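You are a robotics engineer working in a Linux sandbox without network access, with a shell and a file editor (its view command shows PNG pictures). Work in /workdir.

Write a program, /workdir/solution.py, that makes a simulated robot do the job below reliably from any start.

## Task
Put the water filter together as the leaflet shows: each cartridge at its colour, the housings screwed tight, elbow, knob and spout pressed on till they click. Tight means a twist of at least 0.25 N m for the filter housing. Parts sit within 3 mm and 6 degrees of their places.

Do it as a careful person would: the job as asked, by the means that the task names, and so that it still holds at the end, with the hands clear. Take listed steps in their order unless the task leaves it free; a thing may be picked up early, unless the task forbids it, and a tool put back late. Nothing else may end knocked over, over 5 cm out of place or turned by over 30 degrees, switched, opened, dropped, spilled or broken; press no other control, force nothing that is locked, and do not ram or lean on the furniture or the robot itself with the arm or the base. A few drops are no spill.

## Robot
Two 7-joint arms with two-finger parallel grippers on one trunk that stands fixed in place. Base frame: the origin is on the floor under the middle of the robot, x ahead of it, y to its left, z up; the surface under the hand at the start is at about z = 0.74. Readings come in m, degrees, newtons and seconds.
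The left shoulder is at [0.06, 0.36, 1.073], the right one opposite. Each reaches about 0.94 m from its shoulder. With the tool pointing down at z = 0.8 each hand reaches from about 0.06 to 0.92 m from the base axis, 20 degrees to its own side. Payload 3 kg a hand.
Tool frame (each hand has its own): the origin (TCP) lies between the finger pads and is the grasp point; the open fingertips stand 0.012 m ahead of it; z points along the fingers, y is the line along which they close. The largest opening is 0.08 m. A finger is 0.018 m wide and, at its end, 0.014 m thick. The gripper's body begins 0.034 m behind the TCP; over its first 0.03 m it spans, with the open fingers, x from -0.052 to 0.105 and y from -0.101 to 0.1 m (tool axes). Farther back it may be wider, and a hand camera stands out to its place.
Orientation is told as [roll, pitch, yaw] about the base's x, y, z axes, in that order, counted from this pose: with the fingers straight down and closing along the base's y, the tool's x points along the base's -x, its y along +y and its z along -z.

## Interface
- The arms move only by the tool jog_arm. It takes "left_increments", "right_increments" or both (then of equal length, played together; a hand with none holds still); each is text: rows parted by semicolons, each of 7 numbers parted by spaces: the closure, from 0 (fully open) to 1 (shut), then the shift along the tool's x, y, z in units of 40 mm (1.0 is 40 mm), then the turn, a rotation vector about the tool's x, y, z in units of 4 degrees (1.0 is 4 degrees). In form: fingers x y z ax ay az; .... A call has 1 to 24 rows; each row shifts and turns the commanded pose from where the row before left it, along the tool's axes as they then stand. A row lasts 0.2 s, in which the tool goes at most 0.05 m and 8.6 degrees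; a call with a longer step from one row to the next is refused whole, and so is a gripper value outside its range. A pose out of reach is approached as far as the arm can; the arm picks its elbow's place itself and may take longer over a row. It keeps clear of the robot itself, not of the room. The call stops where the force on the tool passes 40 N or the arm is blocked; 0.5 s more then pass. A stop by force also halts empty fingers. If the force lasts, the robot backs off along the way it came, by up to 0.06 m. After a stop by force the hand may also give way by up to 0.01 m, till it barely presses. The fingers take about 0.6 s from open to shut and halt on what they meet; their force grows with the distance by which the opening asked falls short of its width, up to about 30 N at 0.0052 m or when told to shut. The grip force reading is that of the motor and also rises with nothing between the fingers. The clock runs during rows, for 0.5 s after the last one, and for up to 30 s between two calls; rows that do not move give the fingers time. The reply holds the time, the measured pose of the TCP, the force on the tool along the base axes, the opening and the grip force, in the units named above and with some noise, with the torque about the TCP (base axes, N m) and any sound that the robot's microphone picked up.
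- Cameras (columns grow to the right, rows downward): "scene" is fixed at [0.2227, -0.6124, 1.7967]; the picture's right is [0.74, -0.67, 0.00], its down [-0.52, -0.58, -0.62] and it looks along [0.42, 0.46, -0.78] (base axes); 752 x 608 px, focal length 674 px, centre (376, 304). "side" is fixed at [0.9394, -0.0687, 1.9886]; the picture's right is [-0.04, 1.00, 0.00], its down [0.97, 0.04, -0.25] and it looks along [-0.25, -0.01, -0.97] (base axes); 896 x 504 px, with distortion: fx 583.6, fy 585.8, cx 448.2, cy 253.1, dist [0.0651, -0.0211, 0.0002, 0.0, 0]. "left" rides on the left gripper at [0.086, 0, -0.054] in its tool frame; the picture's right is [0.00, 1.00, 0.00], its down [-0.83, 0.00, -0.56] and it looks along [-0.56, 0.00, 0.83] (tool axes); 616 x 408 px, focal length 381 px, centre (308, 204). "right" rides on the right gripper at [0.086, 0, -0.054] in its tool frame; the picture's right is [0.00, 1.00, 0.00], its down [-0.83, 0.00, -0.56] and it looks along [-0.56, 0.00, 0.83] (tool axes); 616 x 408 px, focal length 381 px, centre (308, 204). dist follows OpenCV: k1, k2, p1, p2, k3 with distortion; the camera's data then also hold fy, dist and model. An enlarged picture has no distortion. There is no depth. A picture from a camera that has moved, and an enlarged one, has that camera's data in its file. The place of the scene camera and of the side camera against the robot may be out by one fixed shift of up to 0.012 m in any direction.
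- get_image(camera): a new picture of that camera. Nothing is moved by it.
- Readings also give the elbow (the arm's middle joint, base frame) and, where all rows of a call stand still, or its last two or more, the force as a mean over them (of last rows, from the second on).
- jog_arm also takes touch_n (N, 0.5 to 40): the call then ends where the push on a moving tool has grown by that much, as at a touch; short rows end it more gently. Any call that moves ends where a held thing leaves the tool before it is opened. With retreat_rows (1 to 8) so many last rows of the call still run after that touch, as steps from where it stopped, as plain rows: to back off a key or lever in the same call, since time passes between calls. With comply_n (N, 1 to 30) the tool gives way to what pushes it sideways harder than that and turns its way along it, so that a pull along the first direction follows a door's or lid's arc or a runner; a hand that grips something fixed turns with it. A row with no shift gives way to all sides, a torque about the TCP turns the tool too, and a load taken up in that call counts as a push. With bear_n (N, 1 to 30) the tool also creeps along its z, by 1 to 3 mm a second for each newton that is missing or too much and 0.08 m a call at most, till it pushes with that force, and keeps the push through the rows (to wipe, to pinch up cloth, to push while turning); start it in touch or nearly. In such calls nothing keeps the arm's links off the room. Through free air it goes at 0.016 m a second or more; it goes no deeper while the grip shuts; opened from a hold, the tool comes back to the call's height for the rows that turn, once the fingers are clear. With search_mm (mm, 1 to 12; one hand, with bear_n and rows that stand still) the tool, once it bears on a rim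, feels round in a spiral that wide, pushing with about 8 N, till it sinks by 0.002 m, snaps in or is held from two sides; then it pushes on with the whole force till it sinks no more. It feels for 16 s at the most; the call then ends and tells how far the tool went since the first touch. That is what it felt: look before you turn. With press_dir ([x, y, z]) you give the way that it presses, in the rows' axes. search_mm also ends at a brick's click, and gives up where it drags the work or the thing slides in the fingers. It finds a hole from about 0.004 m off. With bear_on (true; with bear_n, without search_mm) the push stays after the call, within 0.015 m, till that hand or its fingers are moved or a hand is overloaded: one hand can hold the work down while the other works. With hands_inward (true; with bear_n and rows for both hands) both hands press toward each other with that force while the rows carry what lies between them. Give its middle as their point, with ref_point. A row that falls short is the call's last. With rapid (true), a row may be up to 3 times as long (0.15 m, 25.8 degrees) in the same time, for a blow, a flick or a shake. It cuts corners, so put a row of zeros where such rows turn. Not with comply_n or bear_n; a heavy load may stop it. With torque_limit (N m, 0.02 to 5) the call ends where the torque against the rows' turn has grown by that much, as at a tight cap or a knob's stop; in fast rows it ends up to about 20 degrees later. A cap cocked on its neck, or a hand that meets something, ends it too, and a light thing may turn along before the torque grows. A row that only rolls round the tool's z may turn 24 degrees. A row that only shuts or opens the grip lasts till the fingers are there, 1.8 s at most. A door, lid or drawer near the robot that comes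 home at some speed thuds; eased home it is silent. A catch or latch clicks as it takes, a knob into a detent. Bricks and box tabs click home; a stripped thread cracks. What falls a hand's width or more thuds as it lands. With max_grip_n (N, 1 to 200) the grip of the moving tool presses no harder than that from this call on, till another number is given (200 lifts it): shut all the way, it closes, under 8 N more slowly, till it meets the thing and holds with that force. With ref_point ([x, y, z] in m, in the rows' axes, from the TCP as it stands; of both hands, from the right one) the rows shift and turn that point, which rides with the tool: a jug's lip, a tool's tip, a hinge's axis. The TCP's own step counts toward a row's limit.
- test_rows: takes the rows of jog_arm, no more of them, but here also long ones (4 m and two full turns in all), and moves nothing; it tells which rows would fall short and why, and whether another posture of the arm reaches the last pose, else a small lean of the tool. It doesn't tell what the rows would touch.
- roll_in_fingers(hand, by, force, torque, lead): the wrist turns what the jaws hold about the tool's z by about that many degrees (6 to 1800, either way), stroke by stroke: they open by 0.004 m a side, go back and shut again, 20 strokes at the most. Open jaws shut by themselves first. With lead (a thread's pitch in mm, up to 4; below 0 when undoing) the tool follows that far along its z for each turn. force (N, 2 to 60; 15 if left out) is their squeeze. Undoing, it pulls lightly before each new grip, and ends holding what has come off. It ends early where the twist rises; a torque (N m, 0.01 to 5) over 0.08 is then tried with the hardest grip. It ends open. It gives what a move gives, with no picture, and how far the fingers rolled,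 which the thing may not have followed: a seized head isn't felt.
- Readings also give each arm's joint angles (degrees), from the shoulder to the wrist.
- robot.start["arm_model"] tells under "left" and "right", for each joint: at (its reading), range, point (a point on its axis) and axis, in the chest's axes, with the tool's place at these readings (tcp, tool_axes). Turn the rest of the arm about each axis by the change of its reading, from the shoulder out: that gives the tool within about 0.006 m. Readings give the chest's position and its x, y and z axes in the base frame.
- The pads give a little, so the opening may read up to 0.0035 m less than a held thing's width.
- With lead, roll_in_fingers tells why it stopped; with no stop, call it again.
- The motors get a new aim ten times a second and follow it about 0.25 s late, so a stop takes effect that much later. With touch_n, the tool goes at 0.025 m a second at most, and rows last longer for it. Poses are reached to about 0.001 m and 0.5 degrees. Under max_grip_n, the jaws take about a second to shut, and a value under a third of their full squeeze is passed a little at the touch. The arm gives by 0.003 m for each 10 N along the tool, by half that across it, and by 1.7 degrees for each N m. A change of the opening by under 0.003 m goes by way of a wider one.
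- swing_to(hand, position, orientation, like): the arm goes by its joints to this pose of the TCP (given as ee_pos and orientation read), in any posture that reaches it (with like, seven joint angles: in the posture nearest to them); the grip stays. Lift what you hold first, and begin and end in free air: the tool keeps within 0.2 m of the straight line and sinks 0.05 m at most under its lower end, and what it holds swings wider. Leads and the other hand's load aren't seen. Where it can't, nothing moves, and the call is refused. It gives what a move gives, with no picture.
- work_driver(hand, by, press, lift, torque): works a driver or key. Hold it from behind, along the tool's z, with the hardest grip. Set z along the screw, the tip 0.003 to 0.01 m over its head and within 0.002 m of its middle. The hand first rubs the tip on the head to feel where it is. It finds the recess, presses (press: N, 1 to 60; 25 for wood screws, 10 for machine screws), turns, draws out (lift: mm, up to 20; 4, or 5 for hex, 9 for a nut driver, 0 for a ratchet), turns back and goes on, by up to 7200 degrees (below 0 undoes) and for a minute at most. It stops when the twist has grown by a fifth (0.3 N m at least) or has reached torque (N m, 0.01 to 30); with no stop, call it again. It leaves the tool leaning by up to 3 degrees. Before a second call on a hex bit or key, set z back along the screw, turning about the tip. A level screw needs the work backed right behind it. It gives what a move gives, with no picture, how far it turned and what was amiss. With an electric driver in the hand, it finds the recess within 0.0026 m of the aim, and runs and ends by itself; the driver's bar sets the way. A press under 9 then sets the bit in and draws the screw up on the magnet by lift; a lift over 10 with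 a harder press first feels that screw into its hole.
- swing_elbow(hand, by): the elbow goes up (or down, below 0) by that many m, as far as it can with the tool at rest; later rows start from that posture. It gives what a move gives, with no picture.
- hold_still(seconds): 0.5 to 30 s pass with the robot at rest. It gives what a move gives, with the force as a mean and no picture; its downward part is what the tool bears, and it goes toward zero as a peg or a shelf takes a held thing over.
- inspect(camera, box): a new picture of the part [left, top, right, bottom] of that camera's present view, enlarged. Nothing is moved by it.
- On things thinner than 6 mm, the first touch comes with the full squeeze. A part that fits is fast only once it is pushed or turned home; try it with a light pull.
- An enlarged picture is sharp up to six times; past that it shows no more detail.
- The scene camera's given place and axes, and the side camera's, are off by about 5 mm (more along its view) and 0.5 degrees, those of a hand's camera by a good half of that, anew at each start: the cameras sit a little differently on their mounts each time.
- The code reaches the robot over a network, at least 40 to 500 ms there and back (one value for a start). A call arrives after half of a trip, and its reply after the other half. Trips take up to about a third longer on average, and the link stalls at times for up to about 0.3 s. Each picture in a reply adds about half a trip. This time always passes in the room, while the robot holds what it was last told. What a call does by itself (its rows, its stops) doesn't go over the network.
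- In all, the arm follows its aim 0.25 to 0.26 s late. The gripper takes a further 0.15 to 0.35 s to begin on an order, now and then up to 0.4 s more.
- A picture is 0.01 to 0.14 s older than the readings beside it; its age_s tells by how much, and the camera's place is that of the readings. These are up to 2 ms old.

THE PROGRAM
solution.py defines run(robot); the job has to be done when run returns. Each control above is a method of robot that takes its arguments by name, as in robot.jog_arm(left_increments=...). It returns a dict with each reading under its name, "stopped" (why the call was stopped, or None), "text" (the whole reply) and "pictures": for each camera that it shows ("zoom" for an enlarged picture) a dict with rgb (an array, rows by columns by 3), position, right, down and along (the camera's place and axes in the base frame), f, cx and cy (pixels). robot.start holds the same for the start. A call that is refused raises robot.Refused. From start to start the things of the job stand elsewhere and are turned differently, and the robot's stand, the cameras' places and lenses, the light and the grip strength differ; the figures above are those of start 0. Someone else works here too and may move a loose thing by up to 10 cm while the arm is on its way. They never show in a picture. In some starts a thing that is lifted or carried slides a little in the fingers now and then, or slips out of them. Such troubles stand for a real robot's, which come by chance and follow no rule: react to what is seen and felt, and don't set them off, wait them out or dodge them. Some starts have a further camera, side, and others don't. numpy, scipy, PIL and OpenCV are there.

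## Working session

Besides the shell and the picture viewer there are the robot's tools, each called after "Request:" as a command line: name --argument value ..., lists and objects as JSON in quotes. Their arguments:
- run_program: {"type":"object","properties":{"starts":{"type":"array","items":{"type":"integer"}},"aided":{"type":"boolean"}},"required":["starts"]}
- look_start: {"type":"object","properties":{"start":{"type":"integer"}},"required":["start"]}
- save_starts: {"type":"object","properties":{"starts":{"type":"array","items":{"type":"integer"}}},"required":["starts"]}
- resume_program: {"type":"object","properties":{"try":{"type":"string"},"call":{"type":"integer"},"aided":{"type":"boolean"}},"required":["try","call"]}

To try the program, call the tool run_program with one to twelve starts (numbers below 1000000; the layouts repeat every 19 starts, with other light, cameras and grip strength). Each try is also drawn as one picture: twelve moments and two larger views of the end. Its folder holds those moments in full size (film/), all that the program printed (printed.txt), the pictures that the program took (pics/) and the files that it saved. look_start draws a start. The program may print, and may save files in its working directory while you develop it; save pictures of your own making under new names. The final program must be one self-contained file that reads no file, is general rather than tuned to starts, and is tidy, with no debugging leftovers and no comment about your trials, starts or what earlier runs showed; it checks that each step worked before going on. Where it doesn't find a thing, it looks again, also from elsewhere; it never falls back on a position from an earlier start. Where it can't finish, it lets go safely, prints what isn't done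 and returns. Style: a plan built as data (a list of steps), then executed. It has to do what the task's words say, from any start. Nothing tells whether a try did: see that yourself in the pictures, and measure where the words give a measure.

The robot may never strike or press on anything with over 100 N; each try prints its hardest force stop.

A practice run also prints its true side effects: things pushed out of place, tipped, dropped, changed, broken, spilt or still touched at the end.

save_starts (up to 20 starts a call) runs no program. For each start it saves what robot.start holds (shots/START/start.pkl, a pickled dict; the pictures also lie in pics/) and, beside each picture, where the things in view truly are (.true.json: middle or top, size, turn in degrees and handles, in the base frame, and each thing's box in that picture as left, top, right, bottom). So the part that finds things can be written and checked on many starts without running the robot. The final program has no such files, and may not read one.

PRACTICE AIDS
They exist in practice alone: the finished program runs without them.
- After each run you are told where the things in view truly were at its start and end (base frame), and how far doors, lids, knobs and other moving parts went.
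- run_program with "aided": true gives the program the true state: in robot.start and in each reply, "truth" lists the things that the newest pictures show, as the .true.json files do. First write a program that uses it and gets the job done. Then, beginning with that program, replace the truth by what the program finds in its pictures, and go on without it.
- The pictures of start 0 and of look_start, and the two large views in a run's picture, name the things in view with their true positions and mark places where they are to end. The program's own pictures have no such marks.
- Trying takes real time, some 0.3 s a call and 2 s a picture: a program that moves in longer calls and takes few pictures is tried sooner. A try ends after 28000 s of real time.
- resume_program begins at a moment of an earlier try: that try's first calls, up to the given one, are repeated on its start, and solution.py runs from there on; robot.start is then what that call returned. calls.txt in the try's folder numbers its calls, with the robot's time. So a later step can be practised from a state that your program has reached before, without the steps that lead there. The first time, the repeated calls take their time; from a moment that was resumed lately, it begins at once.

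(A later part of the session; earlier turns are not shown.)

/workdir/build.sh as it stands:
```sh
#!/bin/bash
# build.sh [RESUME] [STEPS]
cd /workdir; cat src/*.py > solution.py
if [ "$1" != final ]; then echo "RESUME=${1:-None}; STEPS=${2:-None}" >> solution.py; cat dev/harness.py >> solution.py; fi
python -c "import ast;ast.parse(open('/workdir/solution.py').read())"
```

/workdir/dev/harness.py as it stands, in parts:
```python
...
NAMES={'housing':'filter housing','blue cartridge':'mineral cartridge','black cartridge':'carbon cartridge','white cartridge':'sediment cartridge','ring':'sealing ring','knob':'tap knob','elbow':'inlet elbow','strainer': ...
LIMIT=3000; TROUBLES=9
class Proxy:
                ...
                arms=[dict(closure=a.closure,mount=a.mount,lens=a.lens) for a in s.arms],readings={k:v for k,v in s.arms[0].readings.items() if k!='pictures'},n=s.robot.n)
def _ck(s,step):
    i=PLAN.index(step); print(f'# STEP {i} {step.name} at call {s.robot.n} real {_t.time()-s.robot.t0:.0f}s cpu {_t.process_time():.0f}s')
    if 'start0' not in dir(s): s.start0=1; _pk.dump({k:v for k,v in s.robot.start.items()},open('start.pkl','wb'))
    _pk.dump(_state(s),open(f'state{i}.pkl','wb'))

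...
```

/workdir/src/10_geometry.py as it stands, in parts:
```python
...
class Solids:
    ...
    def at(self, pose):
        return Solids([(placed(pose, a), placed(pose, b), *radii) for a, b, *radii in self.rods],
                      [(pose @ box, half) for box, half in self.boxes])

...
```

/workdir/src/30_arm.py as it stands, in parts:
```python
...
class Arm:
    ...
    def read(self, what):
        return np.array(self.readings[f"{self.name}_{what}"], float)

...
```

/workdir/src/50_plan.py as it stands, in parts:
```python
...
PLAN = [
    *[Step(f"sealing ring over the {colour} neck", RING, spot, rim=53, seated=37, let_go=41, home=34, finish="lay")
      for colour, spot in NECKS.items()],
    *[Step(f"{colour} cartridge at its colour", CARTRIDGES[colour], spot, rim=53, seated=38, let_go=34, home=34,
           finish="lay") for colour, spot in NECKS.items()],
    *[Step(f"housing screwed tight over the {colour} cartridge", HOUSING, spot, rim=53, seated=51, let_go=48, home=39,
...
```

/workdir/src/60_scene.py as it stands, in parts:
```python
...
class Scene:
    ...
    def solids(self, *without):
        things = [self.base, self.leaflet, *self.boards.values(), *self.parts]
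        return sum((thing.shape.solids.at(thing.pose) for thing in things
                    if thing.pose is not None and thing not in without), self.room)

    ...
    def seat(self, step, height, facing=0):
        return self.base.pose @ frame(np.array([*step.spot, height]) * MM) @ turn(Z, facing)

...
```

```bash
cd /workdir; cat src/40_vision.py; cat dev/t_plan.py dev/lib.py dev/sm dev/ln; ls runs | tail -20
```

```text
# ------------------------------------------------------------------------------------------ vision

def ramp(value, low, high):
    return np.clip((value - low) / (high - low), 0, 1)


def likeness(colour, tone):
    """How well tones (log colour over the table's grey) match a colour, from 0 to 1."""
    red, green, blue = np.moveaxis(tone, -1, 0)
    neutral = ramp(np.abs(red - blue), 0.45, 0.2)
    return {"red": lambda: ramp(red - green, 0.45, 0.75),
            "blue": lambda: ramp(blue - red, 0.25, 0.6),
            "wood": lambda: ramp(red - blue, 0.3, 0.55),
            "brass": lambda: ramp(green - blue, 0.65, 1.0),
            "black": lambda: neutral * ramp(green, -0.3, -0.65),
            "white": lambda: neutral * ramp(green, -0.25, 0.15),
            "shiny": lambda: ramp(green, -0.8, -0.4) * (0.5 + 0.5 * neutral)}[colour]()


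def camera_pose(picture):
    axes = Rotation.from_matrix(np.array([picture[key] for key in ("right", "down", "along")]).T)
    return frame(picture["position"], axes.as_matrix())


class View:
    """One picture from a hand's camera, with the fingers that stand in it."""

    def __init__(self, picture, arm):
        self.arm, self.mount = arm, camera_pose(picture)
        self.tool, self.opening = self.mount @ inverse(arm.mount), arm.opening
        self.focus, self.centre = picture["f"], np.array([picture["cx"], picture["cy"]]) - 0.5
        self.rgb = cv2.GaussianBlur(np.asarray(picture["rgb"], np.float32), (0, 0), 0.7)
        self.size = np.array(self.rgb.shape[1::-1])
        pixels = self.rgb[::6, ::6].reshape(-1, 3) + 10
        self.grey = np.median(pixels[np.argsort(np.ptp(pixels, axis=1) / pixels.sum(1))[:len(pixels) // 2]], 0)
        self.free = np.ones(self.rgb.shape[:2], np.uint8)
        cloud = finger_balls(arm.opening)
        cloud = np.vstack([cloud, cloud[cloud[:, 2] < -0.02] + [0, 0, -0.01, 0.003]])
        centres, local = self.project(placed(self.tool, cloud[:, :3]))
        for centre, radius in zip(centres, (cloud[:, 3] + 1.5 * MM) * self.focus * norm(local) / local[:, 2] ** 2):
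            cv2.circle(self.free, tuple(np.int32(centre).tolist()), int(radius), 0, -1)

    @property
    def camera(self):
        return self.mount @ self.arm.lens

    def project(self, points):
        local = placed(inverse(self.camera), points)
        return local[..., :2] / np.maximum(local[..., 2:], 0.01) * self.focus + self.centre, local

    def shows(self, points, *screens):
        pixels, local = self.project(points)
        shown = (local[:, 2] > 0.03) & (pixels > 4).all(1) & (pixels < self.size - 5).all(1)
        between_fingers = np.abs(dot(points[shown] - origin(self.tool), self.tool[:3, 1])) < self.opening / 2 + 2 * MM
        shown[shown] = between_fingers | (self.free[tuple(np.int32(pixels[shown]).T[::-1])] > 0)
        for solids in screens:
            if shown.any():
                shown[shown] = ~solids.hide(points[shown], origin(self.camera))
        return shown

    def sample(self, pixels):
        maps = np.float32(pixels).reshape(len(pixels), -1, 2)
        return cv2.remap(self.rgb, maps, None, cv2.INTER_LINEAR, borderMode=cv2.BORDER_REPLICATE).reshape(
            pixels.shape[:-1] + (3,))

    def tone(self, rgb):
        return np.log((rgb + 10) / self.grey)

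    def edges_near(self, pixels, normals, reach):
        """For each pixel, the offset along its normal to the likeliest edge, and that edge's clarity."""
        stride = max(1.0, np.median(reach) / 5)
        steps = stride * np.arange(-int(2 * reach.max() / stride) - 3, int(2 * reach.max() / stride) + 4)
        sideways = normals[:, ::-1] * [1.5, -1.5] * stride
        line = pixels[:, None] + steps[:, None] * normals[:, None]
        left, middle, right = (self.sample(line + k * sideways[:, None]) for k in (-1, 0, 1))
        profile = (left + middle + right) / 3
        slope = norm(profile[:, 2:] - profile[:, :-2])
        strength = np.maximum(slope - 0.67 * norm(left - right)[:, 1:-1], 0) / (profile[:, 1:-1].mean(-1) + 40)
        clarity = strength ** 2 / (strength ** 2 + 0.06 ** 2)
        peaks = (slope[:, 1:-1] >= slope[:, :-2]) & (slope[:, 1:-1] > slope[:, 2:])
        merit = peaks * (clarity * strength ** 0.25)[:, 1:-1] * np.exp(-0.5 * (steps[2:-2] / reach[:, None]) ** 2)
        rows, best = np.arange(len(pixels)), merit.argmax(1) + 1
        before, at, after = (slope[rows, best + k] for k in (-1, 0, 1))
        fraction = np.clip(0.5 * (before - after) / np.minimum(before - 2 * at + after, -1e-6), -1, 1)
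        return steps[best + 1] + stride * fraction, clarity[rows, best] * (merit.max(1) > 0)

    def match(self, shape, pose, reach, screens):
        """Pairs the shape's visible outline with the picture's edges."""
        points, tangents = shape.outline(pose, origin(self.camera))
        shown = self.shows(points, shape.opaque.at(pose), screens)
        if shown.sum() < 4:
            return None
        pixels, local = self.project(points[shown])
        along = (self.project(points[shown] + 1e-4 * tangents[shown])[0] - pixels) / 1e-4
        normals, grain = unit(along)[:, ::-1] * [1, -1], local[:, 2] / self.focus
        offsets, clarity = self.edges_near(pixels, normals, np.maximum(reach / grain, 0.8))
        pull = np.column_stack([normals, -dot(normals, local[:, :2]) / local[:, 2]])
        return Match(shown, points[shown], local, pull, offsets * grain, clarity, grain, norm(along) * grain)


@dataclass
class Match:
    shown: np.ndarray
    points: np.ndarray
    local: np.ndarray
    pull: np.ndarray
    offsets: np.ndarray
    clarity: np.ndarray
    grain: np.ndarray
    lengths: np.ndarray

    @property
    def agreement(self):
        return self.clarity * np.exp(-0.5 * (self.offsets / np.hypot(0.5 * MM, 0.7 * self.grain)) ** 2)


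def fit(shape, pose, views, reaches, slack, screens, axes=np.eye(4), calibrate=()):
    """Moves the shape till its outline lies on the edges of the views.

    The reaches (mm) say how far edges are sought in each round.  The slack (mm, degrees; one value or
    one for each of the axes) says how far the pose may be out.  Arms in calibrate get their lens fitted too.
    """
    stiffness = block_diag(*[axes[:3, :3] / (np.ones(3) * value) ** 2 @ axes[:3, :3].T
                             for value in (np.multiply(slack[0], MM), np.radians(slack[1]))],
                           *[np.eye(3) / (4 * MM) ** 2, np.eye(3) / np.radians(0.6) ** 2] * len(calibrate))
    start = pose
    for reach in np.array(reaches) * MM:
        pivot, rows, offsets, weights, spreads = placed(pose, shape.middle), [], [], [], []
        for view in views:
            match = view.match(shape, pose, reach, screens)
            if match:
                pull = rotated(view.camera, match.pull)
                lens = -np.hstack([match.pull, np.cross(match.local, match.pull)])
                rows.append(np.hstack([pull, np.cross(match.points - pivot, pull)]
                                      + [lens * (arm is view.arm) for arm in calibrate]))
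                offsets.append(match.offsets)
                weights.append(match.clarity)
                spreads.append(np.hypot(0.35 * reach, 0.4 * match.grain))
        if not rows:
            break
        rows, offsets, weights, spreads = map(np.concatenate, (rows, offsets, weights, spreads))
        drift = np.concatenate([pivot - placed(start, shape.middle), turn_vector(pose @ inverse(start))]
                               + [np.r_[origin(arm.lens), turn_vector(arm.lens)] for arm in calibrate])
        step = np.zeros(len(drift))
        for width in 3, 2, 1.5, 1.5:
            trust = 0.2 * weights / spreads ** 2 / (1 + ((offsets - rows @ step) / (width * spreads)) ** 2) ** 2
            step = np.linalg.solve((rows.T * trust) @ rows + stiffness, rows.T @ (trust * offsets) - stiffness @ drift)
        pose = moved(about(pivot, spin(step[3:6])) @ pose, step[:3])
        for arm, change in zip(calibrate, step[6:].reshape(-1, 6)):
            arm.lens = arm.lens @ frame(change[:3]) @ spin(change[3:])
    return pose


def support(shape, pose, views, screens, whole=True):
    """The share of the shape's outline that the views bear out; if whole, what is hidden counts against it."""
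    found, sought, exposed = np.zeros((3, len(shape.edges)))
    for view in views:
        exposed += view.shows(shape.outline(pose, origin(view.camera))[0], shape.opaque.at(pose))
        match = view.match(shape, pose, 0.8 * MM, screens)
        if match:
            found[match.shown] += match.agreement
            sought[match.shown] += 1
    if not whole:
        return found.sum() / (sought.sum() + 3)
    covered = np.minimum(sought, 2).sum() / (np.minimum(exposed, 2).sum() + 1)
    return found.sum() / (sought.sum() + 0.1 * len(shape.edges)) * min(1.2 * covered, 1)


def colouring(shape, pose, views, screens):
    """How far the shape's visible spots have their colours; each colour counts alike."""
    points, colours = placed(pose, shape.spots), np.array(shape.colours)
    shown = np.array([view.shows(points, screens) for view in views])
    tones = np.array([view.tone(view.sample(view.project(points)[0])) for view in views])
    return np.mean([likeness(colour, tones[shown & (colours == colour)]).sum()
                    / (0.5 + (shown & (colours == colour)).sum()) for colour in set(shape.colours)])


def merit(shape, pose, views, screens, whole=True):
    return support(shape, pose, views, screens, whole) * np.sqrt(colouring(shape, pose, views, screens))


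def evidence(shape, pose, views, screens):
    """To choose between nearby poses: the length of outline that is borne out, less a part of what is not."""
    matches = filter(None, (view.match(shape, pose, 0.8 * MM, screens) for view in views))
    length = sum((match.agreement - 0.25) @ np.minimum(match.lengths, 1) for match in matches)
    return max(length, 2) * (0.2 + colouring(shape, pose, views, screens)) ** 2


WIDE, NEAR, FINE = (7, 5, 3, 2, 1.5, 1, 1), (3, 2, 1.4, 1, 0.7, 0.5), (1.2, 0.8, 0.5, 0.4)


def ranked(shape, guesses, views, screens, slack=(8, 12), reaches=WIDE):
    """The guesses, fitted, as (merit, pose), the best first."""
    found = []
    for guess in guesses:
        useful = [view for view in views if view.shows(placed(guess, shape.edges[::4, :3])).any()]
        if useful:
            pose = fit(shape, guess, useful, reaches, slack, screens)
            found.append((merit(shape, pose, useful, screens), pose))
    return sorted(found, key=lambda pair: -pair[0])


def likeliest(shape, guesses, views, screens, slack):
    """The best of nearby guesses, fitted, and its merit by what can be seen of it.  Upright is likelier than aslant."""
    poses = [fit(shape, guess, views, WIDE[1:] + FINE, slack, screens) for guess in guesses]
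    pose = max(poses, key=lambda pose: evidence(shape, pose, views, screens) * np.interp(tilt(pose), [3, 7], [1, 0.75]))
    return merit(shape, pose, views, screens, whole=False), pose


class Chart:
    """The views laid over each other on level planes, to scan the table for a shape."""

    CELL, LAYER, MARGIN = 4 * MM, 6 * MM, 52
    CORNER, CELLS = np.array([0.28, -0.76]), np.array([184, 390])

    def __init__(self, views):
        self.views, self.layers = views, {}

    def layer(self, level, colour=None):
        """At one height: the likeness to a colour, or else the edges as vectors of doubled angle."""
        if (level, colour) not in self.layers:
            fine = self.CORNER + (grid(*map(np.arange, 2 * self.CELLS)) - 0.5) * self.CELL / 2
            total, weights = 0, 0.15
            for view in self.views:
                plane = frame([*fine[0], TABLE + level * self.LAYER])
                local = (inverse(view.camera) @ plane)[:3, [1, 0, 3]] * [self.CELL / 2, self.CELL / 2, 1]
                warp = np.vstack([local[:2] * view.focus + view.centre[:, None] * local[2], local[2]])
                rgb, free = (cv2.warpPerspective(image, warp, tuple(2 * self.CELLS[::-1]), flags=cv2.WARP_INVERSE_MAP | 1)
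                             for image in (view.rgb, view.free))
                eye = np.float32(origin(view.camera) - origin(plane))
                xs, ys = (np.arange(n, dtype=np.float32) * np.float32(self.CELL) for n in self.CELLS)
                steepness = eye[2] ** 2 / (eye[2] ** 2 + (xs[:, None] - eye[0]) ** 2 + (ys - eye[1]) ** 2)
                weight = cv2.erode(free, np.ones((5, 5)))[::2, ::2] * steepness ** 2
                if colour:
                    value = likeness(colour, view.tone(self.halved(rgb)))[None]
                else:
                    dx, dy = (cv2.Sobel(rgb, -1, *order, scale=0.25) for order in ((0, 1), (1, 0)))
                    xx, yy, xy, light = (cv2.transform(image, np.ones((1, 3))) for image in (dx * dx, dy * dy, dx * dy, rgb))
                    scale = xx + yy + (0.1 * (light / 3 + 40)) ** 2
                    value = np.array([self.halved(cv2.GaussianBlur(part / scale, (0, 0), 0.9)) for part in (xx - yy, 2 * xy)])
                total, weights = total + weight * value, weights + weight
            self.layers[level, colour] = np.pad(np.float32(total / weights), [(0, 0)] + [(self.MARGIN,) * 2] * 2)
        return self.layers[level, colour]

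    @staticmethod
    def halved(image):
        return cv2.resize(image, None, fx=0.5, fy=0.5, interpolation=cv2.INTER_AREA)

    def under(self, point, colour=None):
        i, j = np.int32(np.round(point[:2] / self.CELL)) + self.MARGIN
        return self.layer(round((point[2] - TABLE) / self.LAYER), colour)[:, i:i + self.CELLS[0], j:j + self.CELLS[1]]

    def rating(self, shape, rest):
        """For every cell, how well the shape matches when it rests there."""
        zenith = 50 * Z
        points, tangents = shape.outline(rest, zenith)
        chosen = np.flatnonzero((np.abs(tangents[:, 2]) < 0.55) & ~shape.opaque.at(rest).hide(points, zenith))
        chosen = chosen[np.unique(np.linspace(0, len(chosen) - 1, 60).astype(int))]
        edges = np.zeros(self.CELLS, np.float32)
        for point, (x, y) in zip(points[chosen], unit(tangents[chosen, :2])):
            for part, factor in zip(self.under(point), (y * y - x * x, -2 * x * y)):
                cv2.scaleAdd(part, factor / len(chosen), edges, edges)
        colours = [self.under(point, colour)[0] for point, colour in zip(placed(rest, shape.spots), shape.colours)]
        return edges * (0.15 + np.mean(colours, 0))

    def candidates(self, shape, taken, count):
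        """For each way of resting, the likeliest poses that keep out of the solids that are taken."""
        cells = np.pad(self.CORNER + grid(*map(np.arange, self.CELLS)) * self.CELL, [(0, 0), (0, 1)])
        for rests in shape.rests:
            found, marks = [], []
            vacant = taken.distance(cells + placed(rests[0], shape.middle) + 3 * MM * Z, 0.01).reshape(self.CELLS) > 0
            for rest in rests:
                rating = self.rating(shape, rest) * vacant
                peaks = np.flatnonzero((rating == cv2.dilate(rating, np.ones((7, 7)))) & (rating > 0))
                found += [(rating.flat[k], moved(rest, cells[k])) for k in peaks[np.argsort(-rating.flat[peaks])[:count]]]
            for _, pose in sorted(found, key=lambda pair: -pair[0]):
                mark = placed(pose, shape.spots)
                if len(marks) < count and all(norm(mark - other).max() > 0.015 for other in marks) \
                        and taken.distance(mark).min() > -6 * MM:
                    marks.append(mark)
                    yield pose
from lib import *
for s in map(int,sys.argv[1:]):
    st=pickle.load(open(f'/workdir/shots/{s}/start.pkl','rb')); rob=types.SimpleNamespace(start=st)
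    arms=[Arm(rob,n,dict(st)) for n in('left','right')]
    sc=scene_of(s); pl=Planner(sc,arms); out=[]; t0=time.time()
    for step in PLAN:
        for k in range(6):
            if not sc.loose(step.shape): out.append(f'{step.shape.name}:MISSING'); break
            mv=pl.next_move(step)
            if not mv: out.append(f'{step.shape.name}:FAIL'); break
            part,leg=mv
            G,W,O=grasp_table(part.shape); r,c=np.argwhere(np.abs(G-leg.grasp).max((2,3))<1e-9)[0]
            pk=leg.start@leg.grasp; pt=leg.site.pose@turn(Z,leg.facing)@leg.grasp
            fin=leg.site.final and leg.site.step is step
            out.append(f"{part.shape.name[:3]}{'' if fin else '>seat' if leg.site.step else '>stand' if tilt(leg.site.pose)<5 else '>lie'}:{leg.arm.name[0]} p{r//len(LEANS)} a{LEANS[r%len(LEANS)]} t{180-tilt(pk):.0f} r{lean_and_roll(pk)[1]:.0f}/{lean_and_roll(pt)[1]:.0f} c{leg.cost:.1f}")
            part.pose=leg.site.pose@turn(Z,leg.facing)
            if fin: part.step=step; part.pose=sc.seat(step,step.home,leg.facing); break
    print(s,f'{time.time()-t0:.0f}s',' | '.join(out),flush=True)
import glob,pickle,time,types,sys
for _f in sorted(glob.glob('/workdir/src/*.py')): exec(compile(open(_f).read(),_f,'exec'))
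class FakeArm:
    def __init__(s,n): s.name=n; s.lens=np.eye(4); s.mount=CAMERA_MOUNT
def load(s):
    d=pickle.load(open(f'/workdir/data/{s}.pkl','rb')); arms={n:FakeArm(n) for n in('left','right')}; V=[]
    for p in d['pics']:
        a=arms[p['hand']]; a.tool=p['tool']; a.opening=p['opening']; V.append(View(p,a))
    return d,arms,V
def overlay(v,items,scale=1,crop=None):
    im=np.clip(v.rgb,0,255).astype('u1')
    im=cv2.resize(im,None,fx=scale,fy=scale,interpolation=cv2.INTER_CUBIC)
    for it in items:
        sh,pose=it[:2]; col=it[2] if len(it)>2 else (0,255,0)
        P,_=sh.outline(pose,origin(v.camera)); ok=v.shows(P,sh.opaque.at(pose))
        for u in (v.project(P[ok])[0]+.5)*scale-.5: cv2.circle(im,(int(u[0]*8),int(u[1]*8)),6,col,-1,shift=3)
    if crop is not None:
        c=((v.project(crop[0][None])[0][0]+.5)*scale); im=cv2.getRectSubPix(im,(crop[1],crop[1]),(float(round(c[0]))+.5,float(round(c[1]))+.5))
    return im
def sheet(ims,name,cols=3,s=1):
    h=max(i.shape[0] for i in ims);w=max(i.shape[1] for i in ims)
    ims=[np.pad(i,((0,h-i.shape[0]),(0,w-i.shape[1]),(0,0))) for i in ims]
    while len(ims)%cols: ims.append(ims[0]*0)
    im=np.vstack([np.hstack(ims[i:i+cols]) for i in range(0,len(ims),cols)])
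    cv2.imwrite('/workdir/view/'+name,cv2.resize(im,None,fx=s,fy=s,interpolation=cv2.INTER_AREA)[...,::-1])
def scene_of(s):
    D=pickle.load(open(f'/workdir/data/scene{s}.pkl','rb')); sc=Scene(); sc.base.pose=D['base']; sc.table=D['base'][2,3]; sc.leaflet.pose=D['leaflet']; sc.room=Solids(*D['room'])
    for k,b in sc.boards.items(): b.pose=D['boards'][k]
    for p,q in zip(sc.parts,D['parts']): p.pose=q
    sc.room+=Solids(boxes=[block((-400, 400), (-1200, -660), (0, 120), sc.base.pose)])
    return sc
def loaded(s):
    d,arms,V=load(s); l=pickle.load(open('/workdir/data/cal.pkl','rb'))[s][1]
    for n in arms: arms[n].lens=l[n]
    return d,arms,V
np.set_printoptions(precision=1,suppress=True,linewidth=200)
NAMES={'housing':'filter housing','blue cartridge':'mineral cartridge','black cartridge':'carbon cartridge','white cartridge':'sediment cartridge','ring':'sealing ring','knob':'tap knob','elbow':'inlet elbow','strainer':'thimble strainer','spout':'swivel spout','base':'water filter base'}
class Run:
    def __init__(s,name):
        s.start,s.tape=pickle.load(open(f'/workdir/runs/{name}/tape.pkl','rb')); s.off,s.events=pickle.load(open(f'/workdir/runs/{name}/events.pkl','rb'))
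    def fitter(s,e,when='before'):
        D=e[when]; f=Fitter(types.SimpleNamespace(start=s.start)); sc=f.scene
        sc.base.pose=D['base']; sc.table=D['base'][2,3]; sc.leaflet.pose=D['leaflet']; sc.room=Solids(*D['room']); sc.beyond=Solids(*D['beyond'])
        for k,b in sc.boards.items(): b.pose=D['boards'][k]
        for p,(q,i,l) in zip(sc.parts,D['parts']): p.pose,p.step,p.last_seen=q,None if i is None else PLAN[i],l
        f.arms[0].readings.update(D['readings'])
        for a,d,(i,h) in zip(f.arms,D['arms'],e['hold' if when=='before' else 'hold2']): a.__dict__.update(d); a.hold=h; a.load=None if i is None else sc.parts[i]
        return f
    def view(s,f,n):
        name,k,r=s.tape[n-1-s.off]; a=f.arms[k['camera']=='right']; return View(list(r['pictures'].values())[0],a)
    def event(s,n,kind=None):
        return next(e for e in s.events if e['after']['n']==n and kind in(None,e['kind']))
    def show(s,n,kind=None,scale=2):
        e=s.event(n,kind); f0,f1=s.fitter(e),s.fitter(e,'after'); v=s.view(f1,n); items=[]
        for f,col in(f0,(255,255,0)),(f1,(0,255,0)):
            a=f.arms[v.arm.name=='right']
            if e['kind']=='see_load': items.append((a.load.shape,v.tool@a.hold,col))
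            elif e['kind']=='see_base': items.append((BASE,f.scene.base.pose,col))
            elif f.scene.parts[e['part']].pose is not None: items.append((f.scene.parts[e['part']].shape,f.scene.parts[e['part']].pose,col))
        return overlay(v,items,scale)
#!/bin/bash
# sm RUN FROMSTEP [TOSTEP]: summary with call numbers
awk -v a="# STEP $2 " -v b="# STEP ${3:-99} " 'index($0,a)==1{p=1} index($0,b)==1{p=0} /^ +[0-9]+ /{n=$1; if(p&&/heard|left the tool|limit at|blocked|REFUSED|search_mm/){s=$0; sub(/.* w /,"w ",s); print n,substr(s,1,90)}; next} p&&!/^# base True/{print n,$0}' /workdir/runs/$1/log.txt | sed -E "s/ +/ /g; s/\[ /[/g; s/, /,/g; s/'//g; s/stopped in row ([0-9]+) \((left|right) hand\): /r\1 /; s/; the commanded pose.*//; s/ hd [^ ]*$//; s/# //; s/the force on the tool changed by as much as was asked/TOUCH/; s/cartridge/c/g" | cut -c1-150
#!/bin/bash
# ln RUN A B : log lines of calls A..B
awk -v a=$2 -v b=$3 '$1+0==a{p=1} $1+0>b{p=0} p' /workdir/runs/$1/log.txt | grep -v " get_image \| inspect " | sed -E "s/ +/ /g; s/jog_a //; s/\[ /[/g; s/, /,/g; s/'//g; s/stopped in row ([0-9]+) \((left|right) hand\): /r\1 /; s/; the commanded pose.*//" | cut -c1-${4:-190}
009_start16
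009_start17
009_start18
011_start2
011_start6
012_start2
012_start6
013_start6
014_start11
014_start2
014_start6
015_start6
016_start6
017_start11
017_start2
017_start3
017_start5
017_start6
017_start9
018_start6
```

View /workdir/start0/pics/000_scene.png

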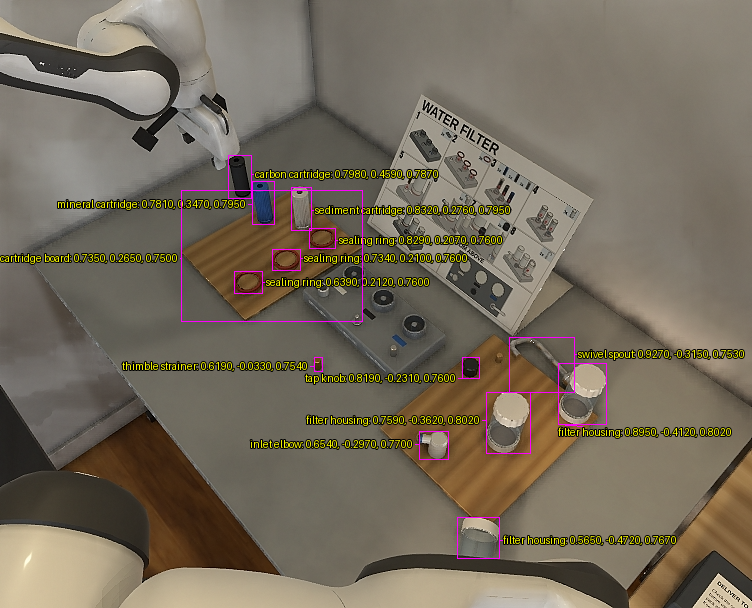

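```bash
cd /workdir/dev; export OMP_NUM_THREADS=1; (nohup python t_plan.py 0 1 2 3 4 5 6 7 8 9 > /tmp/plan_a.txt 2>&1 &) ; (nohup python t_plan.py 10 11 12 13 14 15 16 17 18 > /tmp/plan_b.txt 2>&1 &); cd ..; grep "# STEP" runs/017_start11/log.txt | tail -3; sed -i 's/^LIMIT=3000; TROUBLES=9/LIMIT=900; TROUBLES=4/' dev/harness.py; ./build.sh "('017_start11',12)"; sed -n 700,708p runs/017_start11/calls.txt | cut -c1-150; ls runs/017_start11
```

```text
# STEP 10 elbow clicked onto the inlet at call 626 real 1872s cpu 91s
# STEP 11 knob clicked onto its stem at call 661 real 1936s cpu 95s
# STEP 12 spout clicked onto its post at call 704 real 2054s cpu 100s
700 1109.0 s inspect
701 1110.4 s jog_arm
702 1111.7 s jog_arm
703 1112.0 s get_image
704 1112.5 s inspect
705 1119.4 s jog_arm
706 1119.7 s get_image
707 1120.1 s inspect
708 1121.6 s jog_arm
calls.txt
events.pkl
film
film.png
log.txt
pics
printed.txt
solution.py
start.pkl
state0.pkl
state1.pkl
state10.pkl
state11.pkl
state12.pkl
state2.pkl
state3.pkl
state4.pkl
state5.pkl
state6.pkl
state7.pkl
state8.pkl
state9.pkl
tape.pkl
```

```bash
cd /workdir; python - <<'E'
import re
p='dev/harness.py'; s=open(p).read()
s=s.replace("""            _ck(s,step)
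""","""            if STEPS and PLAN.index(step)>8 and 8 not in STEPS and not hasattr(s,'ghost'):
                s.ghost=1
                for i,x in enumerate(PLAN):
                    if i in (6,7,8,10,11) and i not in STEPS: s.scene.room+=x.shape.solids.at(s.scene.seat(x,x.home,x.facing or 0))
            _ck(s,step)
""")
open(p,'w').write(s)
E
./build.sh None "[12]"; sleep 240; cat /tmp/plan_a.txt /tmp/plan_b.txt
```

```text
0 7s rin:l p1 a-20 t14 r-140/170 c1.0 | rin:l p0 a-20 t20 r-70/150 c0.6 | rin:r p0 a10 t10 r40/20 c0.7 | whi:l p0 a10 t10 r-10/-20 c0.0 | bla:l p0 a20 t20 r40/-50 c0.1 | blu:l p0 a30 t30 r-110/-60 c0.6 | hou:r p0 a20 t20 r130/30 c0.1 | hou:r p0 a20 t20 r0/20 c0.1 | hou:r p1 a75 t18 r-150/80 c2.6 | str:r p0 a30 t30 r90/-10 c0.6 | elb:r p2 a30 t30 r38/0 c1.9 | kno:r p0 a20 t20 r40/0 c1.7 | spout:FAIL
1 13s rin:l p0 a0 t0 r-180/-70 c0.2 | rin:l p0 a0 t0 r-100/10 c0.2 | rin:r p0 a0 t0 r80/-180 c1.4 | whi:l p0 a45 t23 r-85/-130 c0.8 | bla:l p0 a10 t10 r-180/-40 c0.0 | blu:l p0 a10 t10 r160/-40 c0.1 | hou:r p0 a0 t0 r120/-10 c0.0 | hou>stand:l p0 a45 t46 r-179/140 c5.0 | hou:r p0 a0 t0 r180/-20 c0.0 | hou:r p1 a75 t15 r-80/110 c2.1 | str:r p0 a-20 t20 r-80/110 c1.1 | elb:r p0 a30 t30 r133/-60 c1.0 | kno:r p0 a30 t30 r120/10 c1.1 | spout:FAIL
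2 8s rin:l p0 a-10 t10 r-20/-10 c0.5 | rin:l p0 a0 t6 r50/-50 c0.2 | rin:l p0 a0 t0 r-170/160 c0.4 | whi:l p0 a0 t0 r100/-100 c0.0 | bla:l p0 a-10 t10 r0/-20 c0.0 | blu:l p0 a0 t0 r90/-120 c0.0 | hou:l p0 a0 t0 r30/-100 c0.3 | hou:r p0 a10 t10 r10/40 c0.1 | hou:r p0 a0 t0 r180/80 c0.0 | str:r p0 a30 t30 r110/-10 c0.7 | elb:l p0 a20 t20 r-61/-60 c1.3 | kno:r p0 a20 t20 r-170/0 c1.8 | spout:FAIL
3 14s rin:l p0 a0 t0 r-100/-100 c0.2 | rin:l p0 a0 t0 r-100/-120 c0.2 | rin:l p0 a0 t0 r-10/-120 c0.3 | whi:l p0 a20 t20 r-10/160 c0.1 | bla:l p0 a-10 t11 r10/-30 c0.0 | blu:l p0 a60 t30 r-83/50 c2.8 | hou:r p0 a10 t10 r180/40 c0.1 | hou:r p0 a0 t0 r180/130 c0.0 | hou>stand:r p1 a-90 t20 r130/100 c7.0 | hou:r p0 a0 t0 r-160/120 c0.0 | str:r p0 a30 t30 r100/-10 c0.9 | elb:r p0 a30 t30 r73/-60 c1.4 | kno:r p0 a30 t30 r170/10 c1.5 | spo>stand:r p1 a-75 t21 r-173/80 c6.9 | spo:r p4 a0 t0 r160/90 c0.5
4 14s rin:l p0 a0 t0 r-80/-20 c0.2 | rin:l p0 a0 t0 r-110/50 c0.2 | rin:r p0 a0 t0 r100/100 c0.4 | whi:l p0 a0 t0 r-100/60 c0.0 | bla:l p0 a0 t0 r-100/50 c0.0 | blu:l p0 a20 t20 r180/-50 c0.2 | hou:r p0 a-10 t10 r-20/-150 c0.0 | hou>stand:r p0 a75 t19 r-98/-130 c6.5 | hou:r p0 a-10 t10 r30/20 c0.0 | housing:FAIL | str:r p0 a30 t30 r140/-20 c0.8 | elb:r p0 a30 t30 r153/-60 c0.9 | kno:r p0 a30 t30 r155/10 c1.9 | spo>stand:r p3 a-75 t17 r-75/60 c6.9 | spo:r p4 a0 t0 r160/90 c0.5
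5 12s rin:l p0 a0 t0 r90/-10 c0.2 | rin:l p0 a0 t0 r80/-30 c0.2 | rin:l p0 a-10 t10 r-40/-30 c0.3 | whi:l p0 a0 t0 r100/70 c0.0 | bla:l p0 a20 t20 r-180/160 c0.1 | blu:l p0 a0 t0 r30/60 c0.0 | hou:l p0 a20 t20 r-50/170 c0.4 | hou:r p0 a10 t10 r-170/40 c0.1 | hou:r p0 a0 t0 r-80/100 c0.0 | str:l p0 a30 t30 r150/-70 c0.7 | elb:l p0 a20 t20 r-110/-60 c1.3 | kno:r p0 a30 t8 r81/10 c0.9 | spo>stand:r p3 a-75 t19 r23/110 c6.9 | spo:l p4 a0 t0 r20/-90 c0.5
6 14s rin:l p0 a0 t0 r70/-60 c0.2 | rin:l p0 a0 t0 r80/-20 c0.3 | rin:l p0 a-20 t27 r-20/150 c0.6 | whi:l p0 a0 t0 r90/60 c0.0 | bla:l p0 a10 t11 r-160/-40 c0.0 | blu:l p0 a20 t20 r-180/-50 c0.2 | hou:r p0 a-10 t10 r-0/-150 c0.0 | hou:r p0 a0 t0 r0/120 c0.0 | hou:r p1 a75 t18 r-79/100 c2.1 | str:r p0 a30 t30 r170/-20 c0.4 | elb:r p0 a-20 t20 r53/120 c1.2 | kno:r p0 a20 t20 r150/0 c1.8 | spo>stand:r p2 a-75 t19 r83/50 c6.4 | spo:r p4 a0 t0 r140/90 c0.5
7 14s rin:l p1 a10 t6 r50/160 c0.9 | rin:l p0 a10 t7 r60/-30 c0.5 | rin:l p0 a0 t0 r40/150 c0.3 | whi:l p0 a0 t0 r-110/60 c0.0 | bla>stand:l p0 a-90 t0 r-103/-60 c5.4 | bla:l p0 a-10 t10 r-40/-30 c0.0 | blu:l p0 a0 t0 r-140/50 c0.0 | hou:r p0 a10 t10 r-180/40 c0.1 | hou:r p0 a0 t0 r100/130 c0.0 | elb>lie:r p1 a90 t3 r91/180 c6.3 | housing:FAIL | str>stand:l p0 a0 t0 r160/160 c6.3 | str:r p0 a30 t30 r-130/-10 c0.5 | elb:r p1 a45 t45 r-177/20 c5.5 | kno:r p0 a30 t30 r150/10 c1.3 | spo>stand:r p2 a-75 t14 r-2/80 c5.7 | spo:r p4 a0 t0 r170/90 c0.5
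8 13s rin:l p0 a0 t0 r-30/-40 c0.2 | rin:l p0 a0 t0 r-170/-70 c0.2 | rin:l p0 a0 t0 r-90/-70 c0.3 | white cartridge:FAIL | bla:l p0 a20 t20 r170/160 c0.1 | blu:l p0 a0 t0 r-170/-150 c0.0 | hou:l p0 a0 t0 r130/170 c0.1 | hou:r p0 a10 t10 r-170/40 c0.1 | hou:r p0 a0 t0 r-180/-150 c0.0 | str:r p0 a30 t30 r90/-10 c0.8 | elbow:FAIL | kno:r p0 a30 t5 r99/-10 c1.0 | spo:r p4 a0 t0 r92/90 c0.5
9 22s rin:l p0 a0 t0 r-90/-100 c0.2 | rin:l p0 a-10 t10 r-10/-20 c0.3 | rin:l p0 a0 t0 r-120/-80 c0.3 | whi:l p0 a0 t0 r-80/-100 c0.0 | bla:l p0 a-10 t10 r20/-20 c0.0 | blu:l p0 a0 t0 r-70/60 c0.0 | hou:l p0 a0 t0 r-130/-100 c0.1 | hou>stand:l p0 a45 t46 r171/150 c4.8 | hou:l p0 a0 t0 r150/70 c0.0 | hou>stand:r p0 a60 t31 r-105/150 c4.9 | hou:l p0 a0 t0 r150/60 c0.0 | str>stand:r p0 a-20 t20 r120/50 c5.9 | str:l p0 a30 t30 r140/-70 c0.6 | elb:l p0 a-20 t20 r-86/110 c1.4 | kno:r p0 a20 t20 r30/-0 c2.1 | spo:r p4 a0 t0 r87/90 c0.5
10 9s rin:l p0 a0 t0 r30/-50 c0.2 | rin:l p0 a0 t0 r0/-50 c0.2 | rin:l p0 a0 t0 r-170/-50 c0.3 | whi>stand:l p0 a-75 t15 r4/-30 c5.6 | whi:l p0 a-10 t10 r-30/-20 c0.0 | bla:l p0 a60 t30 r-95/40 c4.0 | blu:l p0 a0 t0 r90/-130 c0.0 | hou:r p0 a20 t20 r-170/40 c0.2 | hou:r p0 a0 t0 r-90/-50 c0.0 | hou:r p1 a75 t25 r-53/110 c2.8 | str:r p0 a30 t30 r-130/0 c0.5 | elb:l p0 a30 t30 r27/-70 c1.2 | kno:r p0 a20 t20 r-170/0 c1.7 | spout:FAIL
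11 17s rin:l p0 a0 t0 r80/-50 c0.2 | rin:l p0 a0 t0 r30/-20 c0.3 | rin:l p0 a-20 t20 r-50/150 c0.7 | whi:l p0 a0 t0 r-90/60 c0.0 | str>stand:r p0 a-30 t30 r-140/30 c2.1 | bla:l p0 a10 t10 r160/-40 c0.0 | blu:l p0 a20 t20 r180/-50 c0.2 | hou:r p0 a-10 t10 r0/-150 c0.0 | hou:r p0 a10 t10 r-0/30 c0.0 | hou:r p0 a0 t0 r-90/130 c0.0 | str:r p0 a30 t30 r-150/-20 c0.4 | elb:r p2 a30 t30 r6/0 c1.9 | kno:r p0 a20 t20 r95/0 c1.8 | spo>lie:r p0 a90 t7 r-13/180 c12.9 | spo>stand:r p2 a-75 t16 r1/50 c6.1 | spo:r p4 a0 t0 r130/90 c0.5
12 12s rin:l p0 a0 t0 r0/-10 c0.2 | rin:l p0 a0 t0 r-0/-50 c0.3 | rin:r p0 a10 t10 r50/20 c0.6 | whi:l p0 a30 t30 r10/-120 c0.3 | bla:l p0 a10 t10 r-160/-40 c0.0 | blu:l p0 a20 t20 r50/-50 c0.2 | hou:r p0 a-10 t10 r0/-150 c0.0 | hou:r p0 a10 t10 r-0/30 c0.0 | hou:r p1 a75 t18 r-170/110 c3.2 | str:r p0 a30 t30 r170/-20 c0.4 | elb:r p0 a-20 t20 r64/120 c1.2 | kno:r p0 a45 t17 r106/10 c1.7 | spo>stand:r p2 a-90 t4 r7/70 c6.9 | spo:r p4 a0 t0 r160/90 c0.5
13 10s rin:l p0 a0 t0 r-120/10 c0.2 | rin:l p0 a0 t0 r-160/10 c0.2 | rin:l p0 a-10 t10 r0/-30 c0.3 | whi:l p0 a10 t10 r-0/-10 c0.0 | bla:l p0 a0 t0 r20/-30 c0.0 | blu:l p0 a0 t0 r-170/-30 c0.0 | hou:r p0 a30 t30 r-170/40 c0.4 | str>stand:l p0 a10 t10 r150/150 c2.3 | hou:l p0 a30 t60 r-169/-160 c2.7 | housing:MISSING | str:l p0 a30 t30 r150/-70 c0.6 | elb:r p2 a30 t30 r122/0 c1.3 | kno:r p0 a30 t30 r-70/10 c1.5 | spo>stand:r p2 a-75 t19 r120/90 c6.2 | spo:r p4 a0 t0 r180/90 c0.5
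14 15s rin:l p0 a0 t0 r-10/-70 c0.2 | rin:l p0 a0 t0 r30/-40 c0.2 | rin:l p0 a10 t10 r170/-40 c0.4 | whi:l p0 a0 t0 r-170/60 c0.0 | bla:r p0 a45 t44 r-179/130 c1.8 | blu:l p0 a10 t10 r-170/-40 c0.1 | hou:r p0 a0 t0 r-90/-50 c0.0 | hou:r p0 a0 t0 r-90/-60 c0.0 | housing:FAIL | str:r p0 a30 t30 r-180/-10 c0.4 | elbow:FAIL | kno:r p0 a30 t30 r-170/-10 c1.3 | spo>stand:r p2 a-75 t20 r-170/60 c6.3 | spo:r p4 a0 t0 r150/90 c0.5
15 8s rin:l p0 a0 t0 r-70/-90 c0.2 | rin:l p0 a0 t0 r-100/-80 c0.2 | rin:l p0 a0 t0 r-10/-30 c0.3 | whi:l p0 a0 t0 r40/60 c0.0 | bla:r p0 a45 t45 r-174/120 c2.2 | blu:l p0 a0 t0 r100/50 c0.0 | hou:r p0 a10 t10 r10/40 c0.1 | hou:r p0 a0 t0 r180/80 c0.0 | hou:r p1 a75 t18 r-94/80 c2.6 | str:r p0 a30 t30 r120/-10 c0.7 | elb:r p2 a30 t30 r145/0 c1.1 | kno:r p0 a30 t30 r160/10 c1.6 | spout:MISSING
16 8s rin:l p0 a0 t0 r-100/-120 c0.2 | rin:l p0 a0 t0 r-20/-140 c0.2 | rin:r p0 a0 t0 r90/-30 c0.3 | whi:l p0 a0 t0 r-10/160 c0.0 | bla:l p0 a10 t10 r150/-40 c0.0 | blu:l p0 a-10 t10 r-10/140 c0.2 | hou:r p0 a0 t0 r80/-60 c0.0 | hou:r p0 a0 t0 r70/-60 c0.0 | hou:r p1 a75 t18 r-102/110 c2.1 | str:r p0 a30 t30 r160/-20 c0.6 | elb:r p0 a30 t30 r66/-60 c1.2 | kno:r p0 a20 t20 r165/0 c2.0 | spout:FAIL
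17 16s rin:l p0 a0 t0 r10/-40 c0.2 | rin:l p0 a10 t10 r80/160 c0.4 | rin:l p0 a0 t0 r-140/-90 c0.3 | whi:l p0 a0 t0 r-0/-100 c0.0 | bla:l p0 a10 t10 r-160/160 c0.0 | blu:l p0 a0 t0 r-0/60 c0.0 | hou:r p0 a30 t30 r140/40 c0.4 | hou:r p0 a10 t10 r-170/40 c0.1 | hou:r p1 a75 t18 r-77/110 c2.2 | str>stand:r p1 a-45 t45 r-150/40 c7.8 | str:r p0 a30 t30 r-140/-10 c0.6 | elb:l p0 a30 t30 r-83/-70 c1.0 | kno:r p0 a30 t30 r120/10 c1.7 | spo>stand:r p2 a-75 t19 r174/100 c6.0 | spo:l p4 a0 t0 r10/-90 c0.5
18 19s rin:l p0 a0 t0 r-60/10 c0.2 | rin:l p0 a0 t0 r-100/-170 c0.2 | rin:l p0 a0 t0 r-10/160 c0.2 | whi:l p0 a0 t0 r-90/70 c0.0 | bla:l p0 a45 t26 r-73/70 c1.6 | blu:l p0 a0 t0 r-90/-150 c0.0 | hou:r p0 a30 t30 r-180/40 c0.3 | hou:r p0 a10 t10 r180/30 c0.1 | hou>lie:r p1 a90 t20 r-71/135 c9.1 | hou:r p1 a75 t18 r136/100 c2.2 | str:r p0 a30 t30 r-150/-0 c0.5 | elb>lie:r p1 a90 t4 r111/135 c10.4 | elb:r p1 a45 t45 r137/20 c3.9 | kno:r p0 a30 t30 r-65/10 c1.4 | spo>stand:r p3 a-75 t14 r0/90 c7.0 | spo:l p4 a0 t0 r0/-90 c0.5
```

Request:
run_program --starts '[6,7,8,17]' --aided true

```text
start 6: the program ran to its end; ended at 166 s after 106 calls; force stops 0; side effects: none; picture: runs/019_start6/film.png
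truly, at the start (base frame, m): sealing ring middle [0.616, 0.22, 0.76], turned 92.0 degrees; sediment cartridge middle [0.807, 0.386, 0.795], turned 85.0 degrees; sealing ring middle [0.711, 0.223, 0.76], turned 92.0 degrees; carbon cartridge middle [0.579, 0.376, 0.795], turned -91.0 degrees; sealing ring middle [0.806, 0.226, 0.76], turned 92.0 degrees; mineral cartridge middle [0.68, 0.366, 0.795], turned 167.0 degrees; thimble strainer middle [0.601, -0.46, 0.762], turned 24.0 degrees; filter housing middle [0.647, -0.372, 0.802], turned -99.0 degrees; filter housing middle [0.738, -0.535, 0.767], turned -168.0 degrees; filter housing middle [0.831, -0.428, 0.802], turned -166.0 degrees; inlet elbow middle [0.656, -0.256, 0.77], turned -158.0 degrees; tap knob middle [0.71, -0.237, 0.76], turned -79.0 degrees; swivel spout middle [0.854, -0.275, 0.758], turned -8.0 degrees; cartridge board middle [0.709, 0.278, 0.75], turned -88.0 degrees; water filter base middle [0.717, -0.022, 0.768], turned -90.0 degrees; housing board middle [0.711, -0.327, 0.754], turned -82.0 degrees
truly, at the end (base frame, m): sealing ring middle [0.616, 0.22, 0.76], turned 92.0 degrees; sediment cartridge middle [0.807, 0.386, 0.795], turned 85.0 degrees; sealing ring middle [0.711, 0.223, 0.76], turned 92.0 degrees; carbon cartridge middle [0.579, 0.376, 0.795], turned -91.0 degrees; sealing ring middle [0.806, 0.226, 0.76], turned 92.0 degrees; mineral cartridge middle [0.68, 0.366, 0.795], turned 167.0 degrees; thimble strainer middle [0.601, -0.46, 0.762], turned 24.0 degrees; filter housing middle [0.647, -0.372, 0.802], turned -99.0 degrees; filter housing middle [0.738, -0.535, 0.767], turned -168.0 degrees; filter housing middle [0.831, -0.428, 0.802], turned -166.0 degrees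; inlet elbow middle [0.656, -0.256, 0.77], turned -158.0 degrees; tap knob middle [0.71, -0.237, 0.76], turned -79.0 degrees; swivel spout middle [0.677, -0.146, 0.847], turned -90.0 degrees
The water filter is put together.

start 7: the program ran to its end; ended at 492 s after 285 calls; force stops 0; side effects: none; picture: runs/019_start7/film.png
truly, at the start (base frame, m): sealing ring middle [0.56, 0.276, 0.76], turned 86.0 degrees; sediment cartridge middle [0.731, 0.358, 0.795], turned -21.0 degrees; sealing ring middle [0.655, 0.269, 0.76], turned 86.0 degrees; carbon cartridge middle [0.669, 0.506, 0.758], turned 167.0 degrees; sealing ring middle [0.75, 0.262, 0.76], turned 86.0 degrees; mineral cartridge middle [0.634, 0.351, 0.795], turned 172.0 degrees; thimble strainer middle [0.774, 0.051, 0.754], turned -62.0 degrees; filter housing middle [0.548, -0.332, 0.802], turned 63.0 degrees; filter housing middle [0.649, -0.321, 0.802], turned -169.0 degrees; filter housing middle [0.864, -0.439, 0.767], turned -124.0 degrees; inlet elbow middle [0.679, -0.133, 0.753], turned 1.0 degrees; tap knob middle [0.737, -0.261, 0.76], turned -176.0 degrees; swivel spout middle [0.834, -0.241, 0.753], turned -91.0 degrees; housing board middle [0.663, -0.276, 0.754], turned -93.0 degrees; cartridge board middle [0.659, 0.324, 0.75], turned -94.0 degrees; water filter base middle [0.667, 0.028, 0.768], turned -90.0 degrees
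truly, at the end (base frame, m): sealing ring middle [0.56, 0.276, 0.76], turned 86.0 degrees; sediment cartridge middle [0.731, 0.358, 0.795], turned -21.0 degrees; sealing ring middle [0.655, 0.269, 0.76], turned 86.0 degrees; carbon cartridge middle [0.669, 0.506, 0.758], turned 167.0 degrees; sealing ring middle [0.75, 0.262, 0.76], turned 86.0 degrees; mineral cartridge middle [0.634, 0.351, 0.795], turned 172.0 degrees; thimble strainer middle [0.774, 0.051, 0.754], turned -62.0 degrees; filter housing middle [0.548, -0.332, 0.802], turned 63.0 degrees; filter housing middle [0.649, -0.321, 0.802], turned -169.0 degrees; filter housing middle [0.864, -0.439, 0.767], turned -124.0 degrees; inlet elbow middle [0.679, -0.133, 0.753], turned 1.0 degrees; tap knob middle [0.737, -0.261, 0.76], turned -176.0 degrees; swivel spout middle [0.318, 0.135, 0.75], turned -94.0 degrees
spout clicke..nto its post: it found no way there
spout clicke..nto its post: the spout is not where it was
spout clicke..nto its post: no spout is to be seen
spout clicke..nto its post: no spout is to be seen
spout clicke..nto its post: no spout is to be seen
CRASH RuntimeError: harness limit

start 8: the program ran to its end; ended at 138 s after 78 calls; force stops 0; side effects: none; picture: runs/019_start8/film.png
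truly, at the start (base frame, m): sealing ring middle [0.573, 0.385, 0.76], turned 90.0 degrees; sediment cartridge middle [0.8, 0.256, 0.757], turned -173.0 degrees; sealing ring middle [0.668, 0.385, 0.76], turned 90.0 degrees; carbon cartridge middle [0.386, 0.319, 0.787], turned -169.0 degrees; sealing ring middle [0.763, 0.386, 0.76], turned 90.0 degrees; mineral cartridge middle [0.638, 0.463, 0.795], turned -179.0 degrees; thimble strainer middle [0.68, -0.17, 0.762], turned -35.0 degrees; filter housing middle [0.442, -0.14, 0.794], turned -4.0 degrees; filter housing middle [0.667, -0.237, 0.802], turned 90.0 degrees; filter housing middle [0.756, -0.28, 0.802], turned 14.0 degrees; inlet elbow middle [0.635, -0.034, 0.755], turned 148.0 degrees; tap knob middle [0.719, -0.047, 0.758], turned -113.0 degrees; swivel spout middle [0.775, -0.126, 0.821], turned -90.0 degrees; cartridge board middle [0.667, 0.44, 0.75], turned -90.0 degrees; housing board middle [0.667, -0.177, 0.754], turned -90.0 degrees; water filter base middle [0.667, 0.128, 0.768], turned -90.0 degrees
truly, at the end (base frame, m): sealing ring middle [0.573, 0.385, 0.76], turned 90.0 degrees; sediment cartridge middle [0.8, 0.256, 0.757], turned -173.0 degrees; sealing ring middle [0.668, 0.385, 0.76], turned 90.0 degrees; carbon cartridge middle [0.386, 0.319, 0.787], turned -169.0 degrees; sealing ring middle [0.763, 0.386, 0.76], turned 90.0 degrees; mineral cartridge middle [0.638, 0.463, 0.795], turned -179.0 degrees; thimble strainer middle [0.68, -0.17, 0.762], turned -35.0 degrees; filter housing middle [0.442, -0.14, 0.794], turned -4.0 degrees; filter housing middle [0.667, -0.237, 0.802], turned 90.0 degrees; filter housing middle [0.756, -0.28, 0.802], turned 14.0 degrees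; inlet elbow middle [0.635, -0.034, 0.755], turned 148.0 degrees; tap knob middle [0.719, -0.047, 0.758], turned -113.0 degrees; swivel spout middle [0.627, 0.004, 0.847], turned -90.0 degrees; lemon curd jar middle [0.442, -0.622, 0.775], turned -90.0 degrees
The water filter is put together.

start 17: the program ran to its end; ended at 488 s after 241 calls; force stops 0; side effects: wf spout is still touched; picture: runs/019_start17/film.png
truly, at the start (base frame, m): sealing ring middle [0.559, 0.377, 0.76], turned 89.0 degrees; sediment cartridge middle [0.712, 0.437, 0.795], turned 71.0 degrees; sealing ring middle [0.654, 0.374, 0.76], turned 89.0 degrees; carbon cartridge middle [0.519, 0.504, 0.795], turned 98.0 degrees; sealing ring middle [0.749, 0.372, 0.76], turned 89.0 degrees; mineral cartridge middle [0.567, 0.617, 0.787], turned -146.0 degrees; thimble strainer middle [0.927, -0.181, 0.754], turned -134.0 degrees; filter housing middle [0.527, -0.233, 0.802], turned 10.0 degrees; filter housing middle [0.709, -0.399, 0.767], turned -165.0 degrees; filter housing middle [0.744, -0.251, 0.802], turned -157.0 degrees; inlet elbow middle [0.621, -0.151, 0.77], turned -103.0 degrees; tap knob middle [0.685, -0.134, 0.76], turned -84.0 degrees; swivel spout middle [0.742, -0.175, 0.758], turned 84.0 degrees; housing board middle [0.658, -0.192, 0.754], turned -84.0 degrees; water filter base middle [0.667, 0.128, 0.768], turned -90.0 degrees; cartridge board middle [0.655, 0.429, 0.75], turned -91.0 degrees
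truly, at the end (base frame, m): sealing ring middle [0.559, 0.377, 0.76], turned 89.0 degrees; sediment cartridge middle [0.712, 0.437, 0.795], turned 71.0 degrees; sealing ring middle [0.654, 0.374, 0.76], turned 89.0 degrees; carbon cartridge middle [0.519, 0.504, 0.795], turned 98.0 degrees; sealing ring middle [0.749, 0.372, 0.76], turned 89.0 degrees; mineral cartridge middle [0.567, 0.617, 0.787], turned -146.0 degrees; thimble strainer middle [0.927, -0.181, 0.754], turned -134.0 degrees; filter housing middle [0.527, -0.233, 0.802], turned 10.0 degrees; filter housing middle [0.709, -0.399, 0.767], turned -165.0 degrees; filter housing middle [0.401, 0.02, 0.794], turned -24.0 degrees; inlet elbow middle [0.621, -0.151, 0.77], turned -103.0 degrees; tap knob middle [0.685, -0.134, 0.76], turned -84.0 degrees; swivel spout middle [0.399, 0.141, 0.967], turned -61.0 degrees; water filter base middle [0.667, 0.128, 0.768], turned -90.0 degrees; cartridge board middle [0.655, 0.429, 0.75], turned -91.0 degrees
spout clicke..nto its post: the spout is not where it was
spout clicke..nto its post: it found no way there
spout clicke..nto its post: the spout is not where it was
spout clicke..nto its post: the spout is not where it was
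spout clicke..nto its post: it found no way there
CRASH RuntimeError: harness limit
```

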